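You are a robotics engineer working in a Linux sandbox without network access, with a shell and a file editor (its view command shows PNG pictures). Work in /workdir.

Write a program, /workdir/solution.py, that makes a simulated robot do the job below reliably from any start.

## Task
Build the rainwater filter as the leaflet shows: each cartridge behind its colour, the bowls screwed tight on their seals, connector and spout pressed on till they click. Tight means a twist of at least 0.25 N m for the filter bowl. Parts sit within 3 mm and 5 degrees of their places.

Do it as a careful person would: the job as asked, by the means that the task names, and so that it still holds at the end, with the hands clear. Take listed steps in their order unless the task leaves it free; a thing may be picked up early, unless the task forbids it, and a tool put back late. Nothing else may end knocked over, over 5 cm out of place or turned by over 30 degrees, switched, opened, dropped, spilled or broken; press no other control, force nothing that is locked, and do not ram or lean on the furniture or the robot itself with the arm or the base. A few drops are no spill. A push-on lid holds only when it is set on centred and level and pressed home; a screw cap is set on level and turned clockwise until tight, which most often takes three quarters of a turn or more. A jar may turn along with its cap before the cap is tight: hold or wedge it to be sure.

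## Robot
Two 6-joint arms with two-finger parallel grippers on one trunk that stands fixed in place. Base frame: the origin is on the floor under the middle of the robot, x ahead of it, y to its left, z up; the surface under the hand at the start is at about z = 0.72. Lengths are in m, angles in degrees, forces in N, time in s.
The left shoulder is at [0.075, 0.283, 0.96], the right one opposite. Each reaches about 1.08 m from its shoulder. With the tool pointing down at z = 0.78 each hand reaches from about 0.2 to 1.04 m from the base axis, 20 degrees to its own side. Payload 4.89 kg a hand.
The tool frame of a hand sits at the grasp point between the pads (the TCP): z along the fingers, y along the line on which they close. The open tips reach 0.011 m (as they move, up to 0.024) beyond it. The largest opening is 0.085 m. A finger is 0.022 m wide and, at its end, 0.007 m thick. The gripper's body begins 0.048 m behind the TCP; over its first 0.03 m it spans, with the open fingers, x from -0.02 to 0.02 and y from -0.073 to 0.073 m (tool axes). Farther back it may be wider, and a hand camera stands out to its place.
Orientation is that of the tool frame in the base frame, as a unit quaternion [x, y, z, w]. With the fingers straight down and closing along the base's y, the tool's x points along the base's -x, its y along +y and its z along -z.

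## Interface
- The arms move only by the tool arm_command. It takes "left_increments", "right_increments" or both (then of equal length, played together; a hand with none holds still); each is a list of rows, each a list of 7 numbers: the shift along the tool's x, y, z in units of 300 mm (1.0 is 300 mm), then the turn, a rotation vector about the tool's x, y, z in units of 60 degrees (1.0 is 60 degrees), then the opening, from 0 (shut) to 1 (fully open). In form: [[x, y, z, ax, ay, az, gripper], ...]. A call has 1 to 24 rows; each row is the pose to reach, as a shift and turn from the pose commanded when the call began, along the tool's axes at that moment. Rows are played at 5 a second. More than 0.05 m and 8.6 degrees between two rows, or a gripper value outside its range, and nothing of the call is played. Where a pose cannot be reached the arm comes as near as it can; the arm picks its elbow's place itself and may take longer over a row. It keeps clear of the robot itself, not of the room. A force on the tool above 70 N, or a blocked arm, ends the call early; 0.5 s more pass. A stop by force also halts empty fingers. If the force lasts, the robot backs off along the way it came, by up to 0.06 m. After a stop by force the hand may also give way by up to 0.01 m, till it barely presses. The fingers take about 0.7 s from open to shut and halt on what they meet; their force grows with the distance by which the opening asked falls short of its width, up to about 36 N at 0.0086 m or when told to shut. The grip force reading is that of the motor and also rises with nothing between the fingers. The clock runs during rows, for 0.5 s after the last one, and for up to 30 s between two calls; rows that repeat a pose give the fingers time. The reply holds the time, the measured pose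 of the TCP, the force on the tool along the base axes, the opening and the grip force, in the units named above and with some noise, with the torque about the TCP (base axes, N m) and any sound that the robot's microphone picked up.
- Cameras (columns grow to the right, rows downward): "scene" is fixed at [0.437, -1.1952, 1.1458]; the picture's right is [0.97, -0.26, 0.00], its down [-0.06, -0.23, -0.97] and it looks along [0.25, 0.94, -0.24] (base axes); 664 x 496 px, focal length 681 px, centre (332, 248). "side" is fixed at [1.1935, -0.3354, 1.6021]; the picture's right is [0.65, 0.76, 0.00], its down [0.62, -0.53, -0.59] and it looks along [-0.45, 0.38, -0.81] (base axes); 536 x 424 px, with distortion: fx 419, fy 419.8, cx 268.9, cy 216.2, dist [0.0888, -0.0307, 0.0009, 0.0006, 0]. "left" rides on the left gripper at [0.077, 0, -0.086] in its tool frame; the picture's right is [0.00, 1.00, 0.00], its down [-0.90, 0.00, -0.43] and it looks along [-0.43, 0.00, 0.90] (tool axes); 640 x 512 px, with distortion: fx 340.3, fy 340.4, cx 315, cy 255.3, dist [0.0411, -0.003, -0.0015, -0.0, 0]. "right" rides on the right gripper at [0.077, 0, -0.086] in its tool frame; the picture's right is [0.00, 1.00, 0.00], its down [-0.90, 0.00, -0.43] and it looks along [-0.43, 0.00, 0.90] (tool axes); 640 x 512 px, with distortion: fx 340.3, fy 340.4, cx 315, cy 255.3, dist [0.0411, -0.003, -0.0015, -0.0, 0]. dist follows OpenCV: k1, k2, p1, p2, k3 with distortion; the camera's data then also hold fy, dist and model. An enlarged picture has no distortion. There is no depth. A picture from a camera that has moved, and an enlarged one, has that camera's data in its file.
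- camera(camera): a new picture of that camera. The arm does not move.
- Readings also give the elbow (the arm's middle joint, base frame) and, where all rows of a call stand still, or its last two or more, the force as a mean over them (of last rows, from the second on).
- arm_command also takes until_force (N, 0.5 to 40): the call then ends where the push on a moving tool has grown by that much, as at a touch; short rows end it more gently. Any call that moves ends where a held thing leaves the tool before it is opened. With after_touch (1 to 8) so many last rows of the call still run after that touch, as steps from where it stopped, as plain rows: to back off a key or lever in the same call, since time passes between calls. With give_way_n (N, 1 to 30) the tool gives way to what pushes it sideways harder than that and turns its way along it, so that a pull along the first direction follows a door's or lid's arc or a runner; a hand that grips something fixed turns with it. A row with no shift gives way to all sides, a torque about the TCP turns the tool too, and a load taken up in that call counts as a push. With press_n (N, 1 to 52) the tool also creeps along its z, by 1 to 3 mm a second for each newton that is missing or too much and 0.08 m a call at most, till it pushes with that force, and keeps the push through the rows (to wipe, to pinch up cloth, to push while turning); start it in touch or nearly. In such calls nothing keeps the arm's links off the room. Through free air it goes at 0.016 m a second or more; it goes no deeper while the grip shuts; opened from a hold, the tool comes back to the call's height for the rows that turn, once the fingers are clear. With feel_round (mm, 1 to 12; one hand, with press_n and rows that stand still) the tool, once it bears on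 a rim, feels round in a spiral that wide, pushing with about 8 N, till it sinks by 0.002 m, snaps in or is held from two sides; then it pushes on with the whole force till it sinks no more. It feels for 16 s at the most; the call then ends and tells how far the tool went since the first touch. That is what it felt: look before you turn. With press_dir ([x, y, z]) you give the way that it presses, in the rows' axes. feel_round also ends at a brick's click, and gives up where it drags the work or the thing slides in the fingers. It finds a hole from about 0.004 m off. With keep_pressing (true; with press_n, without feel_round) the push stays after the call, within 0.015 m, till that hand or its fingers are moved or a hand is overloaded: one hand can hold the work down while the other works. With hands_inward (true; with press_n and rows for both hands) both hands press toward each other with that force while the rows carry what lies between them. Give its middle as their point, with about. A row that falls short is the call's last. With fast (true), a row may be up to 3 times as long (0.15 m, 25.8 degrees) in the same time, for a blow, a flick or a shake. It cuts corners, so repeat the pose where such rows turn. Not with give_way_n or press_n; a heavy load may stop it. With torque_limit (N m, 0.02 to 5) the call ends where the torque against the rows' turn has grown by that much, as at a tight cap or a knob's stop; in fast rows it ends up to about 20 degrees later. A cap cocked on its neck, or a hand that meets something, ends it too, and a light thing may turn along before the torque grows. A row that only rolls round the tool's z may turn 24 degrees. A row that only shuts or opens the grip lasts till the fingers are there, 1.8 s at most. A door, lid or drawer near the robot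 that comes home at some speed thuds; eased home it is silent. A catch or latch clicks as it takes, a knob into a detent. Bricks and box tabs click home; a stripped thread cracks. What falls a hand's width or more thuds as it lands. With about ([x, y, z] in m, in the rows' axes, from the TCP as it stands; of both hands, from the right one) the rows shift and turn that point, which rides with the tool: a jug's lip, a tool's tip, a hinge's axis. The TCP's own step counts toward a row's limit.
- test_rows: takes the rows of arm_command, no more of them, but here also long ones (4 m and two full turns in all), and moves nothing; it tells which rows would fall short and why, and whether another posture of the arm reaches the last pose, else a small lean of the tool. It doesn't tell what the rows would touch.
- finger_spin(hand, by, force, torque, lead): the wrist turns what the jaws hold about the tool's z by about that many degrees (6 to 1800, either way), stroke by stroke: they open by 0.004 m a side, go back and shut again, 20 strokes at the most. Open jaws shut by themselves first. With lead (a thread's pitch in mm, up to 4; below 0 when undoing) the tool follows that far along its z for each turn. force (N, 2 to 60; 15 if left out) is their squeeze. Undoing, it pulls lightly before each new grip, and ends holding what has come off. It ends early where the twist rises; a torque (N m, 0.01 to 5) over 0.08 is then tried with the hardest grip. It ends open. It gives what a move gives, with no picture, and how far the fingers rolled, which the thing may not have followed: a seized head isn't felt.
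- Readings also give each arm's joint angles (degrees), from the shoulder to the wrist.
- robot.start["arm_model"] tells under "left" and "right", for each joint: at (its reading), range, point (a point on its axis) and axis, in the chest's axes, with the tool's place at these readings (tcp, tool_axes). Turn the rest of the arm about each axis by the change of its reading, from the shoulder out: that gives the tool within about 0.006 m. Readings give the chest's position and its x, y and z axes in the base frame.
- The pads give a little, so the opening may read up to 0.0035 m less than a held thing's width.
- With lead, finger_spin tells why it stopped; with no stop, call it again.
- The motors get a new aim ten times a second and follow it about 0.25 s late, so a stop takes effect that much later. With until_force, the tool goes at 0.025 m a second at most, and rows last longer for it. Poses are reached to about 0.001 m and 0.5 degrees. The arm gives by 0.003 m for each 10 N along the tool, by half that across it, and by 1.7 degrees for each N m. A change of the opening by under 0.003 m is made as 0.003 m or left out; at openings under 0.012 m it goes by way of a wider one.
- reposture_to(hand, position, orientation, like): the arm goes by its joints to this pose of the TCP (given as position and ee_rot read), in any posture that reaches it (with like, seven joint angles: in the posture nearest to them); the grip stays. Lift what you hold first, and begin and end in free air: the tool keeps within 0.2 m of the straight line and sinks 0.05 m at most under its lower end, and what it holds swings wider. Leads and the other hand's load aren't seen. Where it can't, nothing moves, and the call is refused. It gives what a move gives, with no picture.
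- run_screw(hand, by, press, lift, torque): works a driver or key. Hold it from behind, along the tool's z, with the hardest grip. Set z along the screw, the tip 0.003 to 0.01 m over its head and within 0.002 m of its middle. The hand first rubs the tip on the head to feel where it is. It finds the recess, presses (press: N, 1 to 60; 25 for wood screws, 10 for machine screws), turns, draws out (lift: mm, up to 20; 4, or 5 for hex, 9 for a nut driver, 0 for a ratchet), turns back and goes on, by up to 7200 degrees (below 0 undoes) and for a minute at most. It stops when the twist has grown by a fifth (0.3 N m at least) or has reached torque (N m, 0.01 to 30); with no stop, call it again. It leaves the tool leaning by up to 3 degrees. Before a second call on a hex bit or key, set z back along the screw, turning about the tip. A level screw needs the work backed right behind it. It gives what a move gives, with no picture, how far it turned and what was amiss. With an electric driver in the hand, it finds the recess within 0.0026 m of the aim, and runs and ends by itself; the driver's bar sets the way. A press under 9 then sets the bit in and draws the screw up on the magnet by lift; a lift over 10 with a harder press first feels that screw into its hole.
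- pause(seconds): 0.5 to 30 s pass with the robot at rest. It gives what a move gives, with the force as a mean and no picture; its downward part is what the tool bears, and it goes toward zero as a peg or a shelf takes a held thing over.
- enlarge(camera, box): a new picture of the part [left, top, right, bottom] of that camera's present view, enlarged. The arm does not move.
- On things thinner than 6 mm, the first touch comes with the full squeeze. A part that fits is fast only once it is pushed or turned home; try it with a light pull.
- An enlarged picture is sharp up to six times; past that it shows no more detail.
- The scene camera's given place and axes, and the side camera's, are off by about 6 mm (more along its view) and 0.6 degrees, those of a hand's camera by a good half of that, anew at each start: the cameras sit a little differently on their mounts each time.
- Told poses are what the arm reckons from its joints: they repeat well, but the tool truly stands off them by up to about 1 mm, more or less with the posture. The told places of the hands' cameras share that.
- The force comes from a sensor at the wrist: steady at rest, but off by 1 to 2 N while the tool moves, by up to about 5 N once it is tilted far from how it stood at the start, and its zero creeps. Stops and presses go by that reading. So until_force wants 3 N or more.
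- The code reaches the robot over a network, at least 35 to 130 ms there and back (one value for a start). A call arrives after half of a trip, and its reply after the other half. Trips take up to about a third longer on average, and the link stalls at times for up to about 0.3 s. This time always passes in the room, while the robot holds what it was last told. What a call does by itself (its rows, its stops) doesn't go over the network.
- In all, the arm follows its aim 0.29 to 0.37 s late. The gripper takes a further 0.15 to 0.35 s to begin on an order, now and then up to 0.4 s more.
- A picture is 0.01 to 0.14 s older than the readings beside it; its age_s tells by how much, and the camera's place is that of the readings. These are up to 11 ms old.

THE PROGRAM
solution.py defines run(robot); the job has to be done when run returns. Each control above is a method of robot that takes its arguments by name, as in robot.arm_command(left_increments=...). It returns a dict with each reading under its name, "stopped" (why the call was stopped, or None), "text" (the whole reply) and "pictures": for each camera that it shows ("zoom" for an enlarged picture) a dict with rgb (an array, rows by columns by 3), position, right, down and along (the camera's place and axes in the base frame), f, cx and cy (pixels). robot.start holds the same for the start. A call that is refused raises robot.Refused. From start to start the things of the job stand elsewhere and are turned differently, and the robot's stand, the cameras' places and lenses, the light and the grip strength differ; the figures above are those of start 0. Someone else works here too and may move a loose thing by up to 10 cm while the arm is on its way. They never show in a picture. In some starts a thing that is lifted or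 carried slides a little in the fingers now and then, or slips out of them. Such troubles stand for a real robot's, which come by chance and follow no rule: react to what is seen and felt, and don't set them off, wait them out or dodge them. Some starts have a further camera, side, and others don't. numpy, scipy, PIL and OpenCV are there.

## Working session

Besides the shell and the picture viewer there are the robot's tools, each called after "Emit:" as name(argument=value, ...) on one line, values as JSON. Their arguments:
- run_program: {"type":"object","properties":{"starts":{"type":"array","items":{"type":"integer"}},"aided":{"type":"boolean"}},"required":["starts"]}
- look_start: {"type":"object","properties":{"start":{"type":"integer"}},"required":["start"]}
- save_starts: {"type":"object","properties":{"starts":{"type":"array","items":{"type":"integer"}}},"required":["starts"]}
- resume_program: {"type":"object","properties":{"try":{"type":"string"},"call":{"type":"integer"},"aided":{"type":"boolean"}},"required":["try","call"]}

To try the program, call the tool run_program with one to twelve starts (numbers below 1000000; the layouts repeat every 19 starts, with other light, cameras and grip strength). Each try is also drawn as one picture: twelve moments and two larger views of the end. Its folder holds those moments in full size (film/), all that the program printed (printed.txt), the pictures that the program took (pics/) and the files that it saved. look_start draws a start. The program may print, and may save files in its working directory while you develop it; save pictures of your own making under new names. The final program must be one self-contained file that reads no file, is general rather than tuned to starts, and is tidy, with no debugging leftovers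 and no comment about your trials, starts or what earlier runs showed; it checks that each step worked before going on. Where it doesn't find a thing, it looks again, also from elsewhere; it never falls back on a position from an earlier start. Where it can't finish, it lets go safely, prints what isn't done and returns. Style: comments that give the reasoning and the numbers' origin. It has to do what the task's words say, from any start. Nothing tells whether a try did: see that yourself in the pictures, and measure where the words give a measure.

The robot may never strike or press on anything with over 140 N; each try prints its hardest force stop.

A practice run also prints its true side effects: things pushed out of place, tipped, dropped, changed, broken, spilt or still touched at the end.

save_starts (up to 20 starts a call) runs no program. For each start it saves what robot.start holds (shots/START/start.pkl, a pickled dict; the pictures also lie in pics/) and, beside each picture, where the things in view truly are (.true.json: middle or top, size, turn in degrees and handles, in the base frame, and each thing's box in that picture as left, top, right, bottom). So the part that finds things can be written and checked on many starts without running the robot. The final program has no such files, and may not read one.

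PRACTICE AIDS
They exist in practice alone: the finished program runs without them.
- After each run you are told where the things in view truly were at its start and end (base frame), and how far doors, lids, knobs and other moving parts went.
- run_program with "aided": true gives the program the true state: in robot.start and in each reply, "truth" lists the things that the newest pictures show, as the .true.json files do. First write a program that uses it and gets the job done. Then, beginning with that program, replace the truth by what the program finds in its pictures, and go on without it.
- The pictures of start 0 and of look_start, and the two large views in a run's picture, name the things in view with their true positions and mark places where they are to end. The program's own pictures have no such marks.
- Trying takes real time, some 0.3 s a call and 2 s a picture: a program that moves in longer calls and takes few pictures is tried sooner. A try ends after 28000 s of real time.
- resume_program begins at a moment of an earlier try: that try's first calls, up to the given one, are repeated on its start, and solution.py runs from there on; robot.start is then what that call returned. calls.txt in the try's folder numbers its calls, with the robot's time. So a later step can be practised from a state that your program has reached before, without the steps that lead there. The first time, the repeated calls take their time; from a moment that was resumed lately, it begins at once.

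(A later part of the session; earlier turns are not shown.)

```bash
cd /workdir; grep -E "==|filter base|spout|connector|seal rest" summ.txt | cut -c1-140; cat > mont.py <<'E'
import sys,cv2,numpy as np
def mont(files,out,cols=3,w=640,h=500):
    ims=[]
    for f in files:
        im=cv2.imread(f); 
        s=min(w/im.shape[1],h/im.shape[0]); im=cv2.resize(im,None,fx=s,fy=s,interpolation=cv2.INTER_AREA if s<1 else cv2.INTER_CUBIC)
        c=np.zeros((h,w,3),np.uint8); c[:im.shape[0],:im.shape[1]]=im
        cv2.putText(c,f[-32:],(4,14),0,0.45,(0,255,255),1)
        ims.append(c)
    while len(ims)%cols: ims.append(np.zeros((h,w,3),np.uint8))
    cv2.imwrite(out,np.vstack([np.hstack(ims[i:i+cols]) for i in range(0,len(ims),cols)]))
if __name__=='__main__':
    mont(sys.argv[5:],sys.argv[1],int(sys.argv[2]),int(sys.argv[3]),int(sys.argv[4]))
E
mkdir -p v; python3 mont.py v/a.png 3 664 496 shots/{1,2,3,4,5,6,7,8,9}/pics/000_scene.png;  python3 mont.py v/b.png 3 664 496 shots/{10,11,12,13,14,15,16,17,18}/pics/000_scene.png
```

```text
== 0 ['scene', 'right', 'left', 'side'] [0.5785, 0.3403, 1.0196] [0.5472, -0.1179, 1.0666] [0.0001, 0.0, 0.9598] [ 0.437  -1.1952  1.1458]
    filter base [0.761, 0.008, 0.754] [0.36, 0.1, 0.068] 163.0 0 [0.72, 0.788] 
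    hose connector [0.761, -0.405, 0.748] [0.03, 0.029, 0.056] -59.0 0 [0.72, 0.776] 
    swivel spout [0.914, -0.188, 0.735] [0.071, 0.022, 0.133] 21.0 100 [0.71, 0.76] 
    seal rest [0.705, -0.226, 0.726] [0.25, 0.07, 0.013] -6.0 0 [0.72, 0.733] 
== 1 ['scene', 'right', 'left', 'side'] [0.5907, 0.2954, 0.9698] [0.6395, -0.2212, 1.0526] [0.0001, 0.0001, 0.9601] [ 0.3241 -0.8348  1.2097
    filter base [0.752, 0.02, 0.754] [0.36, 0.1, 0.068] 9.0 0 [0.72, 0.788] 
    hose connector [0.92, -0.454, 0.748] [0.03, 0.029, 0.056] -124.0 0 [0.72, 0.776] 
    swivel spout [0.808, -0.161, 0.798] [0.071, 0.022, 0.133] -110.0 0 [0.732, 0.865] 
    seal rest [0.715, -0.351, 0.726] [0.25, 0.07, 0.013] -23.0 0 [0.72, 0.733] 
    spout stand [0.817, -0.138, 0.735] [0.072, 0.072, 0.03] -110.0 0 [0.72, 0.75] 
== 2 ['scene', 'right', 'left', 'side'] [0.3496, 0.9002, 1.0172] [0.4713, 0.0507, 1.0663] [0.0, 0.0002, 0.96] [ 1.1527 -0.7345  1.1363]
    filter base [0.579, 0.418, 0.754] [0.36, 0.1, 0.068] 130.0 0 [0.72, 0.788] 
    hose connector [0.899, 0.163, 0.748] [0.03, 0.029, 0.056] 99.0 0 [0.72, 0.776] 
    swivel spout [0.828, 0.357, 0.798] [0.071, 0.022, 0.133] -27.0 0 [0.732, 0.865] 
    seal rest [0.705, 0.197, 0.726] [0.25, 0.07, 0.013] 44.0 0 [0.72, 0.733] 
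== 3 ['scene', 'right', 'left', 'side'] [0.4984, 0.3367, 0.9728] [0.566, -0.1871, 1.0576] [-0.0001, -0.0001, 0.96] [ 0.6405 -0.9176  1.1367]
    filter base [0.766, 0.06, 0.754] [0.36, 0.1, 0.068] -14.0 0 [0.72, 0.788] 
    hose connector [0.806, -0.455, 0.748] [0.03, 0.029, 0.056] -127.0 0 [0.72, 0.776] 
    swivel spout [0.915, -0.271, 0.735] [0.071, 0.022, 0.133] -178.0 89 [0.718, 0.752] 
    seal rest [0.707, -0.275, 0.726] [0.25, 0.07, 0.013] -5.0 0 [0.72, 0.733] 
== 4 ['scene', 'right', 'left', 'side'] [0.3504, 0.892, 0.9697] [0.5562, 0.0688, 1.0419] [-0.0001, -0.0, 0.96] [ 1.0652 -0.774   1.2265]
    filter base [0.574, 0.392, 0.754] [0.36, 0.1, 0.068] 151.0 0 [0.72, 0.788] 
    hose connector [0.94, 0.258, 0.748] [0.03, 0.029, 0.056] -55.0 0 [0.72, 0.776] 
    swivel spout [0.958, 0.324, 0.728] [0.071, 0.022, 0.133] -90.0 94 [0.712, 0.744] 
    seal rest [0.773, 0.133, 0.726] [0.25, 0.07, 0.013] 17.0 0 [0.72, 0.733] 
== 5 ['scene', 'right', 'left', 'side'] [0.5703, 0.3696, 1.0621] [0.543, -0.1392, 1.0636] [0.0001, -0.0, 0.9599] [ 0.4471 -0.8303  1.1508]
    filter base [0.695, 0.013, 0.754] [0.36, 0.1, 0.068] 94.0 0 [0.72, 0.788] 
    hose connector [0.779, -0.365, 0.748] [0.03, 0.029, 0.056] 111.0 0 [0.72, 0.776] 
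    swivel spout [0.808, -0.149, 0.798] [0.071, 0.022, 0.133] -93.0 0 [0.732, 0.865] 
    seal rest [0.627, -0.25, 0.726] [0.25, 0.07, 0.013] 7.0 0 [0.72, 0.733] 
    spout stand [0.81, -0.124, 0.735] [0.072, 0.072, 0.03] -93.0 0 [0.72, 0.75] 
== 6 ['scene', 'right', 'left', 'side'] [0.6237, 0.3294, 1.0264] [0.5196, -0.2109, 1.0759] [0.0001, 0.0001, 0.96] [0.3795 0.8055 1.1872]
    filter base [0.688, -0.062, 0.754] [0.36, 0.1, 0.068] -107.0 0 [0.72, 0.788] 
    hose connector [0.986, -0.372, 0.748] [0.03, 0.029, 0.056] -155.0 0 [0.72, 0.776] 
    swivel spout [0.887, -0.225, 0.728] [0.071, 0.022, 0.133] 36.0 94 [0.712, 0.744] 
    seal rest [0.729, -0.321, 0.726] [0.25, 0.07, 0.013] -2.0 0 [0.72, 0.733] 
== 7 ['scene', 'right', 'left', 'side'] [0.6926, 0.218, 0.9787] [0.5775, -0.3324, 0.9789] [-0.0, 0.0002, 0.96] [ 0.1081 -0.6381  1.1042]
    filter base [0.797, -0.128, 0.754] [0.36, 0.1, 0.068] -5.0 0 [0.72, 0.788] 
    hose connector [0.826, -0.476, 0.748] [0.03, 0.029, 0.056] 170.0 0 [0.72, 0.776] 
    swivel spout [0.901, -0.299, 0.728] [0.071, 0.022, 0.133] 2.0 94 [0.712, 0.744] 
    seal rest [0.748, -0.368, 0.726] [0.25, 0.07, 0.013] -6.0 0 [0.72, 0.733] 
    spout stand [0.922, -0.267, 0.735] [0.072, 0.072, 0.03] -97.0 0 [0.72, 0.75] 
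== 8 ['scene', 'right', 'left', 'side'] [0.5926, 0.3283, 0.9793] [0.6189, -0.2528, 1.0596] [0.0001, -0.0, 0.96] [ 0.1755 -0.7982  1.0916]
    filter base [0.754, 0.038, 0.754] [0.36, 0.1, 0.068] 31.0 0 [0.72, 0.788] 
    hose connector [0.922, -0.452, 0.748] [0.03, 0.029, 0.056] 177.0 0 [0.72, 0.776] 
    swivel spout [0.891, -0.343, 0.728] [0.071, 0.022, 0.133] 58.0 94 [0.712, 0.744] 
    seal rest [0.676, -0.351, 0.726] [0.25, 0.07, 0.013] 0.0 0 [0.72, 0.733] 
    spout stand [0.89, -0.2, 0.735] [0.072, 0.072, 0.03] -90.0 0 [0.72, 0.75] 
== 9 ['scene', 'right', 'left', 'side'] [0.6851, 0.3622, 1.0523] [0.5443, -0.1366, 1.0438] [0.0, -0.0002, 0.9601] [ 0.5481 -1.2036  1.1698]
    filter base [0.699, -0.033, 0.754] [0.36, 0.1, 0.068] -118.0 0 [0.72, 0.788] 
    hose connector [0.924, -0.338, 0.748] [0.03, 0.029, 0.056] 58.0 0 [0.72, 0.776] 
    swivel spout [0.9, -0.227, 0.798] [0.071, 0.022, 0.133] -88.0 0 [0.732, 0.865] 
    seal rest [0.679, -0.296, 0.726] [0.25, 0.07, 0.013] -8.0 0 [0.72, 0.733] 
== 10 ['scene', 'right', 'left', 'side'] [0.6822, 0.3827, 1.0501] [0.6508, -0.1678, 0.9768] [0.0, 0.0001, 0.9599] [ 0.2826 -0.7463  1.0569]
    filter base [0.749, 0.063, 0.754] [0.36, 0.1, 0.068] 142.0 0 [0.72, 0.788] 
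    hose connector [0.756, -0.385, 0.748] [0.03, 0.029, 0.056] -74.0 0 [0.72, 0.776] 
    swivel spout [0.88, -0.221, 0.798] [0.071, 0.022, 0.133] -102.0 0 [0.732, 0.865] 
    seal rest [0.696, -0.259, 0.726] [0.25, 0.07, 0.013] 0.0 0 [0.72, 0.733] 
    spout stand [0.885, -0.197, 0.735] [0.072, 0.072, 0.03] -102.0 0 [0.72, 0.75] 
== 11 ['scene', 'right', 'left', 'side'] [0.6187, 0.3399, 1.0178] [0.627, -0.1717, 0.9851] [0.0001, 0.0, 0.9601] [ 0.654  -0.8758  1.0964]
    filter base [0.76, 0.02, 0.754] [0.36, 0.1, 0.068] -144.0 0 [0.72, 0.788] 
    hose connector [0.943, -0.338, 0.748] [0.03, 0.029, 0.056] -175.0 0 [0.72, 0.776] 
    swivel spout [0.878, -0.22, 0.798] [0.071, 0.022, 0.133] -96.0 0 [0.732, 0.865] 
    seal rest [0.69, -0.31, 0.726] [0.25, 0.07, 0.013] 30.0 0 [0.72, 0.733] 
    spout stand [0.881, -0.196, 0.735] [0.072, 0.072, 0.03] -96.0 0 [0.72, 0.75] 
== 12 ['scene', 'right', 'left', 'side'] [0.3502, 0.8966, 1.0604] [0.5601, 0.0016, 1.0077] [-0.0001, 0.0001, 0.96] [ 0.7873 -0.5054  1.2278]
    filter base [0.551, 0.359, 0.754] [0.36, 0.1, 0.068] -69.0 0 [0.72, 0.788] 
    hose connector [0.91, 0.119, 0.748] [0.03, 0.029, 0.056] -61.0 0 [0.72, 0.776] 
    swivel spout [0.836, 0.257, 0.737] [0.071, 0.022, 0.133] 164.0 96 [0.707, 0.768] 
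    seal rest [0.754, 0.178, 0.726] [0.25, 0.07, 0.013] 59.0 0 [0.72, 0.733] 
== 13 ['scene', 'right', 'left', 'side'] [0.5592, 0.3107, 1.0761] [0.5764, -0.2232, 1.0349] [0.0002, 0.0, 0.9603] [ 0.1509 -0.6428  1.1217]
    filter base [0.761, 0.008, 0.754] [0.36, 0.1, 0.068] 176.0 0 [0.72, 0.788] 
    hose connector [0.853, -0.369, 0.748] [0.03, 0.029, 0.056] -170.0 0 [0.72, 0.776] 
    swivel spout [0.869, -0.214, 0.734] [0.071, 0.022, 0.133] 11.0 95 [0.708, 0.759] 
    seal rest [0.684, -0.258, 0.726] [0.25, 0.07, 0.013] 9.0 0 [0.72, 0.733] 
    spout stand [0.89, -0.2, 0.735] [0.072, 0.072, 0.03] -90.0 0 [0.72, 0.75] 
== 14 ['scene', 'right', 'left', 'side'] [0.5469, 0.296, 1.0241] [0.5315, -0.1772, 0.9982] [-0.0, 0.0, 0.96] [ 0.2356 -0.786   1.1541]
    filter base [0.664, 0.031, 0.754] [0.36, 0.1, 0.068] -100.0 0 [0.72, 0.788] 
    hose connector [0.82, -0.42, 0.748] [0.03, 0.029, 0.056] -93.0 0 [0.72, 0.776] 
    swivel spout [0.897, -0.286, 0.728] [0.071, 0.022, 0.133] 32.0 94 [0.712, 0.744] 
    seal rest [0.64, -0.265, 0.726] [0.25, 0.07, 0.013] 12.0 0 [0.72, 0.733] 
    spout stand [0.84, -0.15, 0.735] [0.072, 0.072, 0.03] -90.0 0 [0.72, 0.75] 
== 15 ['scene', 'right', 'left', 'side'] [0.6388, 0.4594, 1.0628] [0.5899, -0.1113, 1.0683] [0.0001, 0.0001, 0.9601] [ 0.3349 -0.7472  1.165
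    filter base [0.747, 0.118, 0.754] [0.36, 0.1, 0.068] 0.0 0 [0.72, 0.788] 
    hose connector [0.977, -0.298, 0.748] [0.03, 0.029, 0.056] 152.0 0 [0.72, 0.776] 
    swivel spout [0.786, -0.106, 0.735] [0.071, 0.022, 0.133] 5.0 99 [0.71, 0.76] 
    spout stand [0.77, -0.082, 0.735] [0.072, 0.072, 0.03] -69.0 0 [0.72, 0.75] 
    seal rest [0.695, -0.282, 0.726] [0.25, 0.07, 0.013] 6.0 0 [0.72, 0.733] 
== 16 ['scene', 'right', 'left', 'side'] [0.6575, 0.2435, 1.0583] [0.5369, -0.1609, 0.9743] [0.0001, 0.0, 0.9601] [ 0.3431 -0.8859  1.1498]
    filter base [0.678, -0.034, 0.754] [0.36, 0.1, 0.068] -73.0 0 [0.72, 0.788] 
    hose connector [0.905, -0.441, 0.748] [0.03, 0.029, 0.056] -116.0 0 [0.72, 0.776] 
    swivel spout [0.796, -0.16, 0.745] [0.071, 0.022, 0.133] 78.0 73 [0.71, 0.781] 
    seal rest [0.703, -0.329, 0.726] [0.25, 0.07, 0.013] -4.0 0 [0.72, 0.733] 
    spout stand [0.834, -0.138, 0.735] [0.072, 0.072, 0.03] -86.0 0 [0.72, 0.75] 
== 17 ['scene', 'right', 'left', 'side'] [0.6363, 0.2281, 1.0521] [0.5262, -0.1926, 1.0166] [0.0001, 0.0, 0.96] [ 0.4983 -0.8345  1.255 ]
    filter base [0.794, -0.012, 0.754] [0.36, 0.1, 0.068] 178.0 0 [0.72, 0.788] 
    hose connector [1.053, -0.385, 0.748] [0.03, 0.029, 0.056] 75.0 0 [0.72, 0.776] 
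    swivel spout [0.93, -0.205, 0.735] [0.071, 0.022, 0.133] -177.0 86 [0.718, 0.752] 
    seal rest [0.787, -0.32, 0.726] [0.25, 0.07, 0.013] 8.0 0 [0.72, 0.733] 
== 18 ['scene', 'right', 'left', 'side'] [0.6998, 0.3534, 0.9825] [0.6849, -0.2293, 1.0381] [0.0001, -0.0001, 0.96] [ 0.4699 -0.788   1.1188
    filter base [0.78, 0.007, 0.754] [0.36, 0.1, 0.068] -4.0 0 [0.72, 0.788] 
    hose connector [0.922, -0.276, 0.748] [0.03, 0.029, 0.056] -122.0 0 [0.72, 0.776] 
    swivel spout [0.837, -0.143, 0.798] [0.071, 0.022, 0.133] -120.0 0 [0.732, 0.865] 
    seal rest [0.755, -0.307, 0.726] [0.25, 0.07, 0.013] 20.0 0 [0.72, 0.733] 
    spout stand [0.849, -0.121, 0.735] [0.072, 0.072, 0.03] -120.0 0 [0.72, 0.75] 
```

View /workdir/v/a.png

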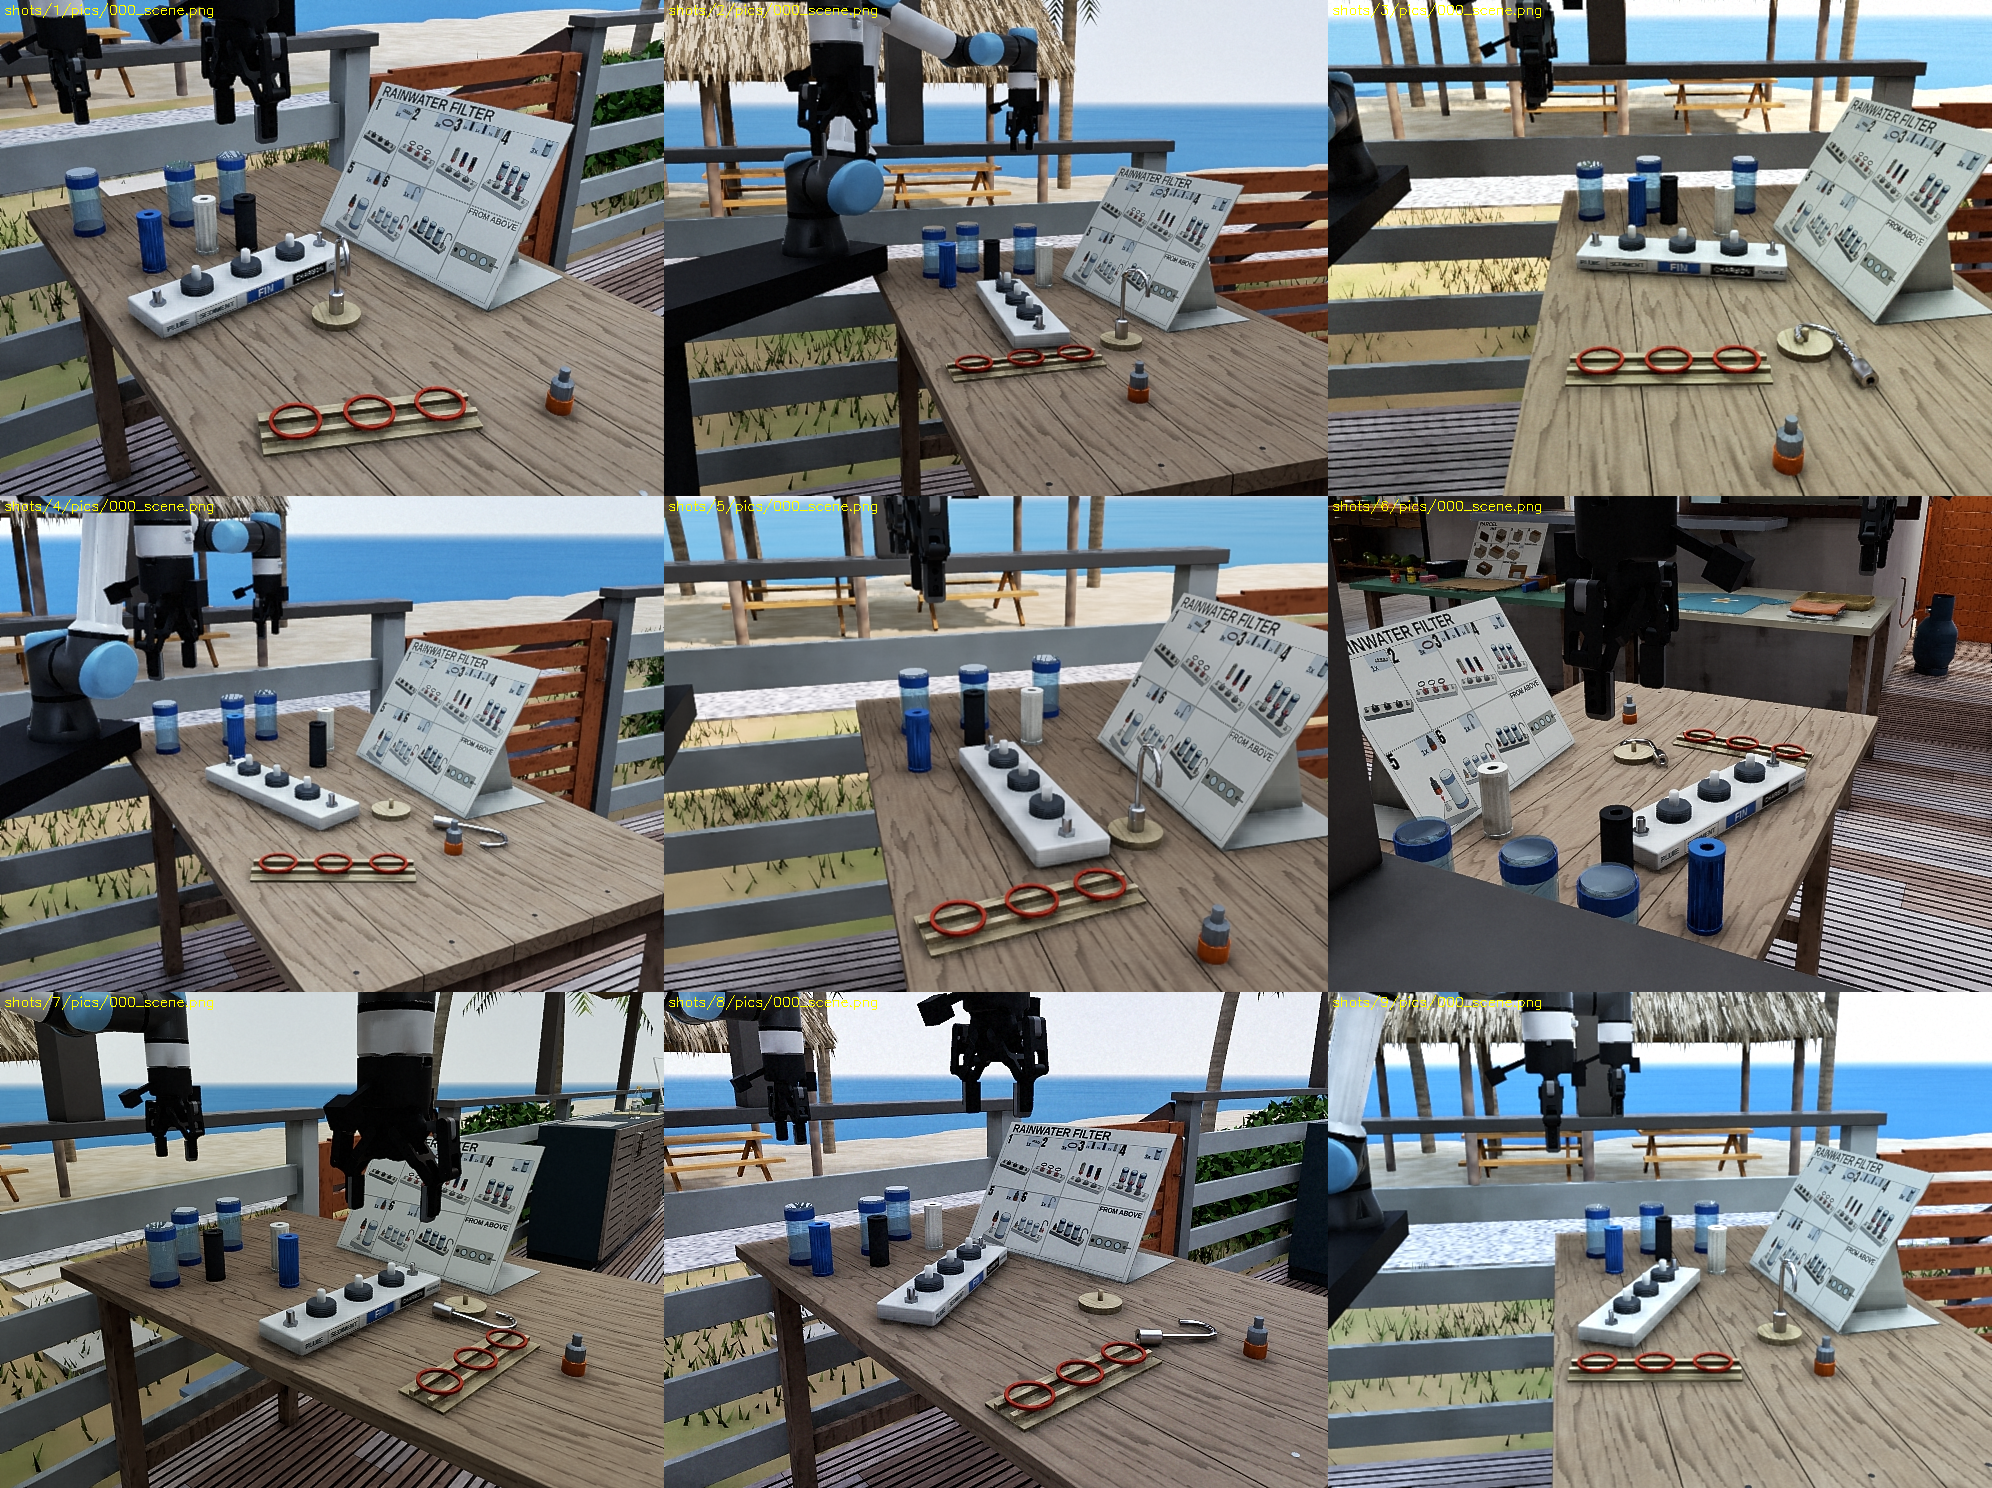

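View /workdir/v/b.png

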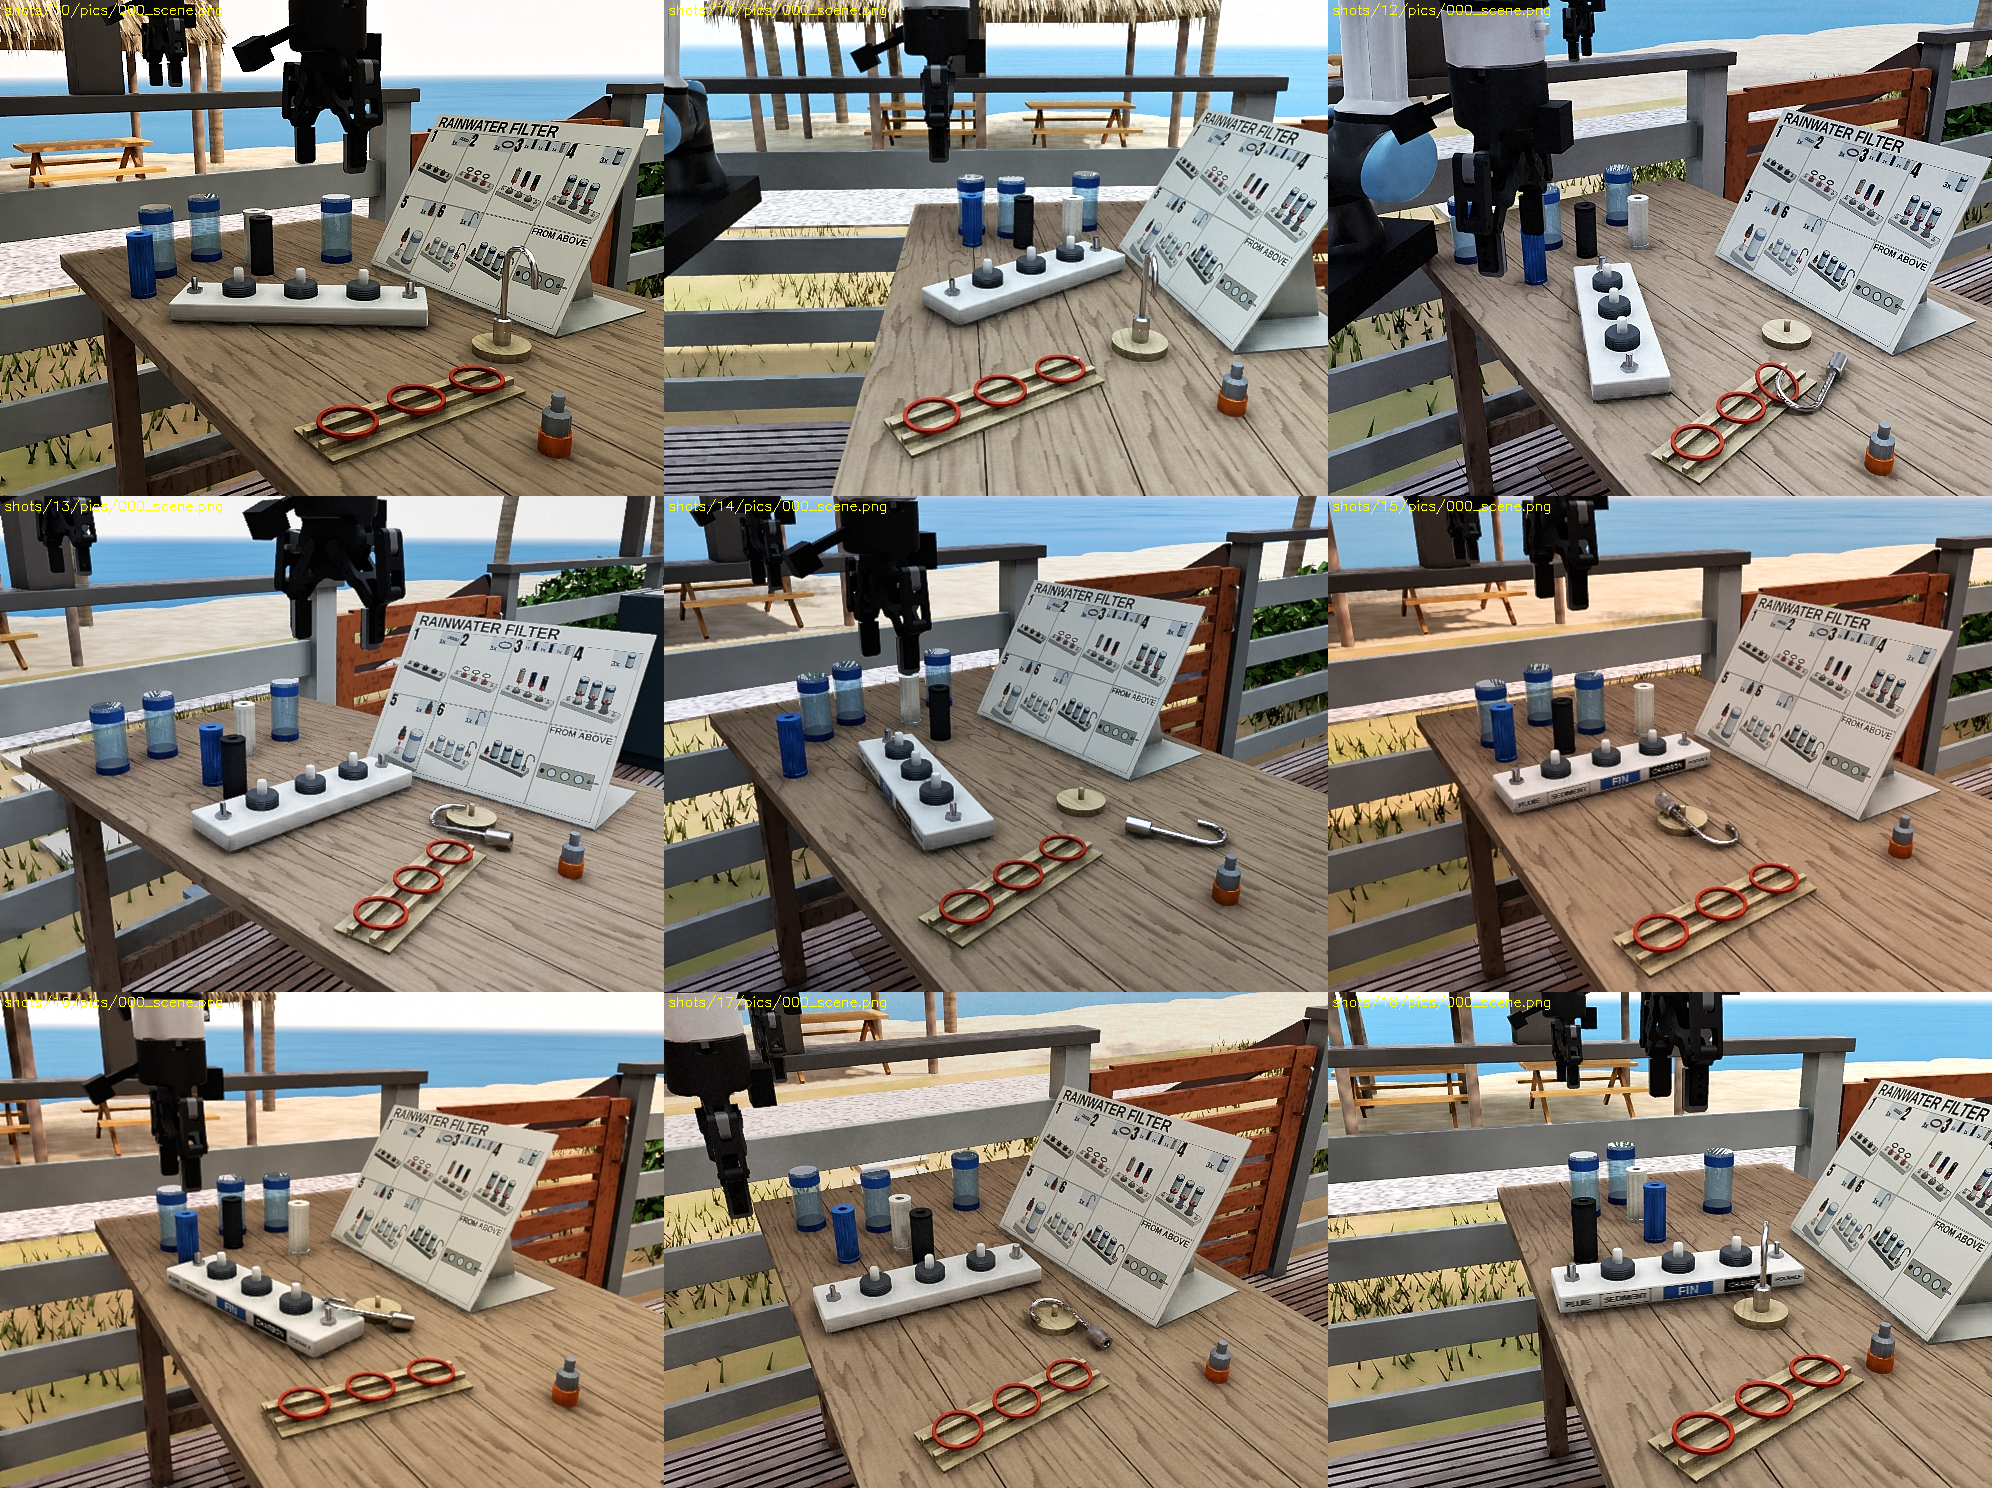

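```bash
cd /workdir; cat > solution.py <<'E'
import numpy as np, cv2
def run(robot):
    def z(cam,box):
        r=robot.enlarge(camera=cam,box=box); print(box,r['pictures']['zoom']['rgb'].shape, r['pictures']['zoom']['f'], r['clock']); 
    z('scene',[365,105,664,335])
    z('scene',[400,125,530,225])
    z('scene',[510,135,650,240])
    z('scene',[365,195,495,300])
    z('scene',[470,205,630,325])
    z('scene',[180,245,310,355])
    z('scene',[290,235,420,335])
    z('scene',[415,285,600,400])
    z('scene',[80,170,310,300])
    print(robot.start['truth'])
E
```

```text
(no output)
```

Emit:
run_program(starts=[13], aided=true)

```text
start 13: the program crashed; ended at 0 s after 1 calls; force stops 0; side effects: none; picture: runs/002_start13/film.png
truly, at the start (base frame, m): filter base middle [0.761, 0.008, 0.754], turned 176.0 degrees; bowl seal middle [0.6, -0.271, 0.735], turned -81.0 degrees; white cartridge middle [0.844, 0.276, 0.77], turned -103.0 degrees; bowl seal middle [0.684, -0.258, 0.735], turned -81.0 degrees; blue cartridge middle [0.714, 0.196, 0.77], turned -90.0 degrees; bowl seal middle [0.768, -0.245, 0.735], turned -81.0 degrees; black cartridge middle [0.702, 0.121, 0.77], turned -62.0 degrees; filter bowl middle [0.621, 0.373, 0.78], turned -71.0 degrees; filter bowl middle [0.728, 0.385, 0.78], turned -78.0 degrees; filter bowl middle [0.965, 0.299, 0.78], turned -72.0 degrees; hose connector middle [0.853, -0.369, 0.748], turned -170.0 degrees; swivel spout middle [0.869, -0.214, 0.734], turned 11.0 degrees; seal rest middle [0.684, -0.258, 0.726], turned 9.0 degrees; spout stand middle [0.89, -0.2, 0.735], turned -90.0 degrees
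truly, at the end (base frame, m): filter base middle [0.761, 0.008, 0.754], turned 176.0 degrees; bowl seal middle [0.6, -0.271, 0.735], turned -81.0 degrees; white cartridge middle [0.844, 0.276, 0.77], turned -103.0 degrees; bowl seal middle [0.684, -0.258, 0.735], turned -81.0 degrees; blue cartridge middle [0.714, 0.196, 0.77], turned -90.0 degrees; bowl seal middle [0.768, -0.245, 0.735], turned -81.0 degrees; black cartridge middle [0.702, 0.121, 0.77], turned -62.0 degrees; filter bowl middle [0.621, 0.373, 0.78], turned -71.0 degrees; filter bowl middle [0.728, 0.385, 0.78], turned -78.0 degrees; filter bowl middle [0.965, 0.299, 0.78], turned -72.0 degrees; hose connector middle [0.853, -0.369, 0.748], turned -170.0 degrees; swivel spout middle [0.869, -0.214, 0.734], turned 11.0 degrees; seal rest middle [0.684, -0.258, 0.726], turned 9.0 degrees; spout stand middle [0.89, -0.2, 0.735], turned -90.0 degrees
Traceback (most recent call last):
  File "solution.py", line 5, in run
    z('scene',[365,105,664,335])
    ~^^^^^^^^^^^^^^^^^^^^^^^^^^^
  File "solution.py", line 4, in z
    r=robot.enlarge(camera=cam,box=box); print(box,r['pictures']['zoom']['rgb'].shape, r['pictures']['zoom']['f'], r['clock']);
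                                                                                                                   ~^^^^^^^^^
KeyError: 'clock'
```

```bash
cd /workdir; sed -i "s/, r\['clock'\])/, r['text'])/" solution.py; cat solution.py | head -5
```

```text
import numpy as np, cv2
def run(robot):
    def z(cam,box):
        r=robot.enlarge(camera=cam,box=box); print(box,r['pictures']['zoom']['rgb'].shape, r['pictures']['zoom']['f'], r['text']); 
    z('scene',[365,105,664,335])
```

Emit:
run_program(starts=[13], aided=true)

```text
start 13: the program ran to its end; ended at 1 s after 9 calls; force stops 0; side effects: none; picture: runs/003_start13/film.png
truly, at the start (base frame, m): filter base middle [0.761, 0.008, 0.754], turned 176.0 degrees; bowl seal middle [0.6, -0.271, 0.735], turned -81.0 degrees; white cartridge middle [0.844, 0.276, 0.77], turned -103.0 degrees; bowl seal middle [0.684, -0.258, 0.735], turned -81.0 degrees; blue cartridge middle [0.714, 0.196, 0.77], turned -90.0 degrees; bowl seal middle [0.768, -0.245, 0.735], turned -81.0 degrees; black cartridge middle [0.702, 0.121, 0.77], turned -62.0 degrees; filter bowl middle [0.621, 0.373, 0.78], turned -71.0 degrees; filter bowl middle [0.728, 0.385, 0.78], turned -78.0 degrees; filter bowl middle [0.965, 0.299, 0.78], turned -72.0 degrees; hose connector middle [0.853, -0.369, 0.748], turned -170.0 degrees; swivel spout middle [0.869, -0.214, 0.734], turned 11.0 degrees; seal rest middle [0.684, -0.258, 0.726], turned 9.0 degrees; spout stand middle [0.89, -0.2, 0.735], turned -90.0 degrees
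truly, at the end (base frame, m): filter base middle [0.761, 0.008, 0.754], turned 176.0 degrees; bowl seal middle [0.6, -0.271, 0.735], turned -81.0 degrees; white cartridge middle [0.844, 0.276, 0.77], turned -103.0 degrees; bowl seal middle [0.684, -0.258, 0.735], turned -81.0 degrees; blue cartridge middle [0.714, 0.196, 0.77], turned -90.0 degrees; bowl seal middle [0.768, -0.245, 0.735], turned -81.0 degrees; black cartridge middle [0.702, 0.121, 0.77], turned -62.0 degrees; filter bowl middle [0.621, 0.373, 0.78], turned -71.0 degrees; filter bowl middle [0.728, 0.385, 0.78], turned -78.0 degrees; filter bowl middle [0.965, 0.299, 0.78], turned -72.0 degrees; hose connector middle [0.853, -0.369, 0.748], turned -170.0 degrees; swivel spout middle [0.869, -0.214, 0.734], turned 11.0 degrees; seal rest middle [0.684, -0.258, 0.726], turned 9.0 degrees; spout stand middle [0.89, -0.2, 0.735], turned -90.0 degrees
65, 195, 495, 300] (496, 664, 3) 2954.9 4.72 times; it has an f, cx and cy of its own
[470, 205, 630, 325] (496, 664, 3) 2585.5 4.13 times; it has an f, cx and cy of its own
[180, 245, 310, 355] (496, 664, 3) 2820.5 4.51 times; it has an f, cx and cy of its own
[290, 235, 420, 335] (496, 664, 3) 3102.6 4.96 times; it has an f, cx and cy of its own
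[415, 285, 600, 400] (496, 664, 3) 2245.1 3.59 times; it has an f, cx and cy of its own
[80, 170, 310, 300] (496, 664, 3) 1805.9 2.89 times; it has an f, cx and cy of its own
[{'name': 'filter base', 'centre': [0.761, 0.008, 0.754], 'size': [0.36, 0.1, 0.068], 'yaw': 176.0, 'tilt': 0, 'foot_top_z': [0.72, 0.788]}, {'name': 'bowl seal', 'centre': [0.6, -0.271, 0.735], 'size': [0.06, 0.06, 0.005], 'yaw': -81.0, 'tilt': 0, 'foot_top_z': [0.733, 0.738]}, {'name': 'white cartridge', 'centre': [0.844, 0.276, 0.77], 'size': [0.04, 0.04, 0.1], 'yaw': -103.0, 'tilt': 0, 'foot_top_z': [0.72, 0.82]}, {'name': 'bowl seal', 'centre': [0.684, -0.258, 0.735], 'size': [0.06, 0.06, 0.005], 'yaw': -81.0, 'tilt': 0, 'foot_top_z': [0.733, 0.738]}, {'name': 'blue cartridge', 'centre': [0.714, 0.196, 0.77], 'size': [0.04, 0.04, 0.1], 'yaw': -90.0, 'tilt': 0, 'foot_top_z': [0.72, 0.82]}, {'name': 'bowl seal', 'centre': [0.768, -0.245, 0.735], 'size': [0.06, 0.06, 0.005], 'yaw': -81.0, 'tilt': 0, 'foot_top_z': [0.733, 0.738]}, {'name': 'black cartridge', 'centre': [0.702, 0.121, 0.77], 'size': [0.04, 0.04, 0.1], 'yaw': -62.0, 'tilt': 0, 'foot_top_z': [0.72, 0.82]}, {'name': 'filter bowl', 'centre': [0.621, 0.373, 0.78], 'size': [0.058, 0.058, 0.12], 'yaw': -71.0, 'tilt': 0, 'foot_top_z': [0.72, 0.84]}, {'name': 'filter bowl', 'centre': [0.728, 0.385, 0.78], 'size': [0.058, 0.058, 0.12], 'yaw': -78.0, 'tilt': 0, 'foot_top_z': [0.72, 0.84]}, {'name': 'filter bowl', 'centre': [0.965, 0.299, 0.78], 'size': [0.058, 0.058, 0.12], 'yaw': -72.0, 'tilt': 0, 'foot_top_z': [0.72, 0.84]}, {'name': 'hose connector', 'centre': [0.853, -0.369, 0.748], 'size': [0.03, 0.029, 0.056], 'yaw': -170.0, 'tilt': 0, 'foot_top_z': [0.72, 0.776]}, {'name': 'swivel spout', 'centre': [0.869, -0.214, 0.734], 'size': [0.071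, 0.022, 0.133], 'yaw': 11.0, 'tilt': 95, 'foot_top_z': [0.708, 0.759]}, {'name': 'seal rest', 'centre': [0.684, -0.258, 0.726], 'size': [0.25, 0.07, 0.013], 'yaw': 9.0, 'tilt': 0, 'foot_top_z': [0.72, 0.733]}, {'name': 'spout stand', 'centre': [0.89, -0.2, 0.735], 'size': [0.072, 0.072, 0.03], 'yaw': -90.0, 'tilt': 0, 'foot_top_z': [0.72, 0.75]}]
```

```bash
cd /workdir; ls runs/003_start13 runs/003_start13/pics; cat runs/003_start13/calls.txt; python3 mont.py v/a.png 2 996 744 runs/003_start13/pics/00{2,3,4,5}_zoom.png;  python3 mont.py v/b.png 2 996 744 runs/003_start13/pics/00{6,7,8,9}_zoom.png
```

```text
runs/003_start13:
calls.txt
film
film.png
pics
printed.txt
solution.py

runs/003_start13/pics:
000_left.json
000_left.png
000_right.json
000_right.png
000_scene.json
000_scene.png
000_side.json
000_side.png
001_zoom.json
001_zoom.png
002_zoom.json
002_zoom.png
003_zoom.json
003_zoom.png
004_zoom.json
004_zoom.png
005_zoom.json
005_zoom.png
006_zoom.json
006_zoom.png
007_zoom.json
007_zoom.png
008_zoom.json
008_zoom.png
009_zoom.json
009_zoom.png
1 0.1 s enlarge
2 0.2 s enlarge
3 0.3 s enlarge
4 0.4 s enlarge
5 0.5 s enlarge
6 0.6 s enlarge
7 0.7 s enlarge
8 0.8 s enlarge
9 0.9 s enlarge
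```

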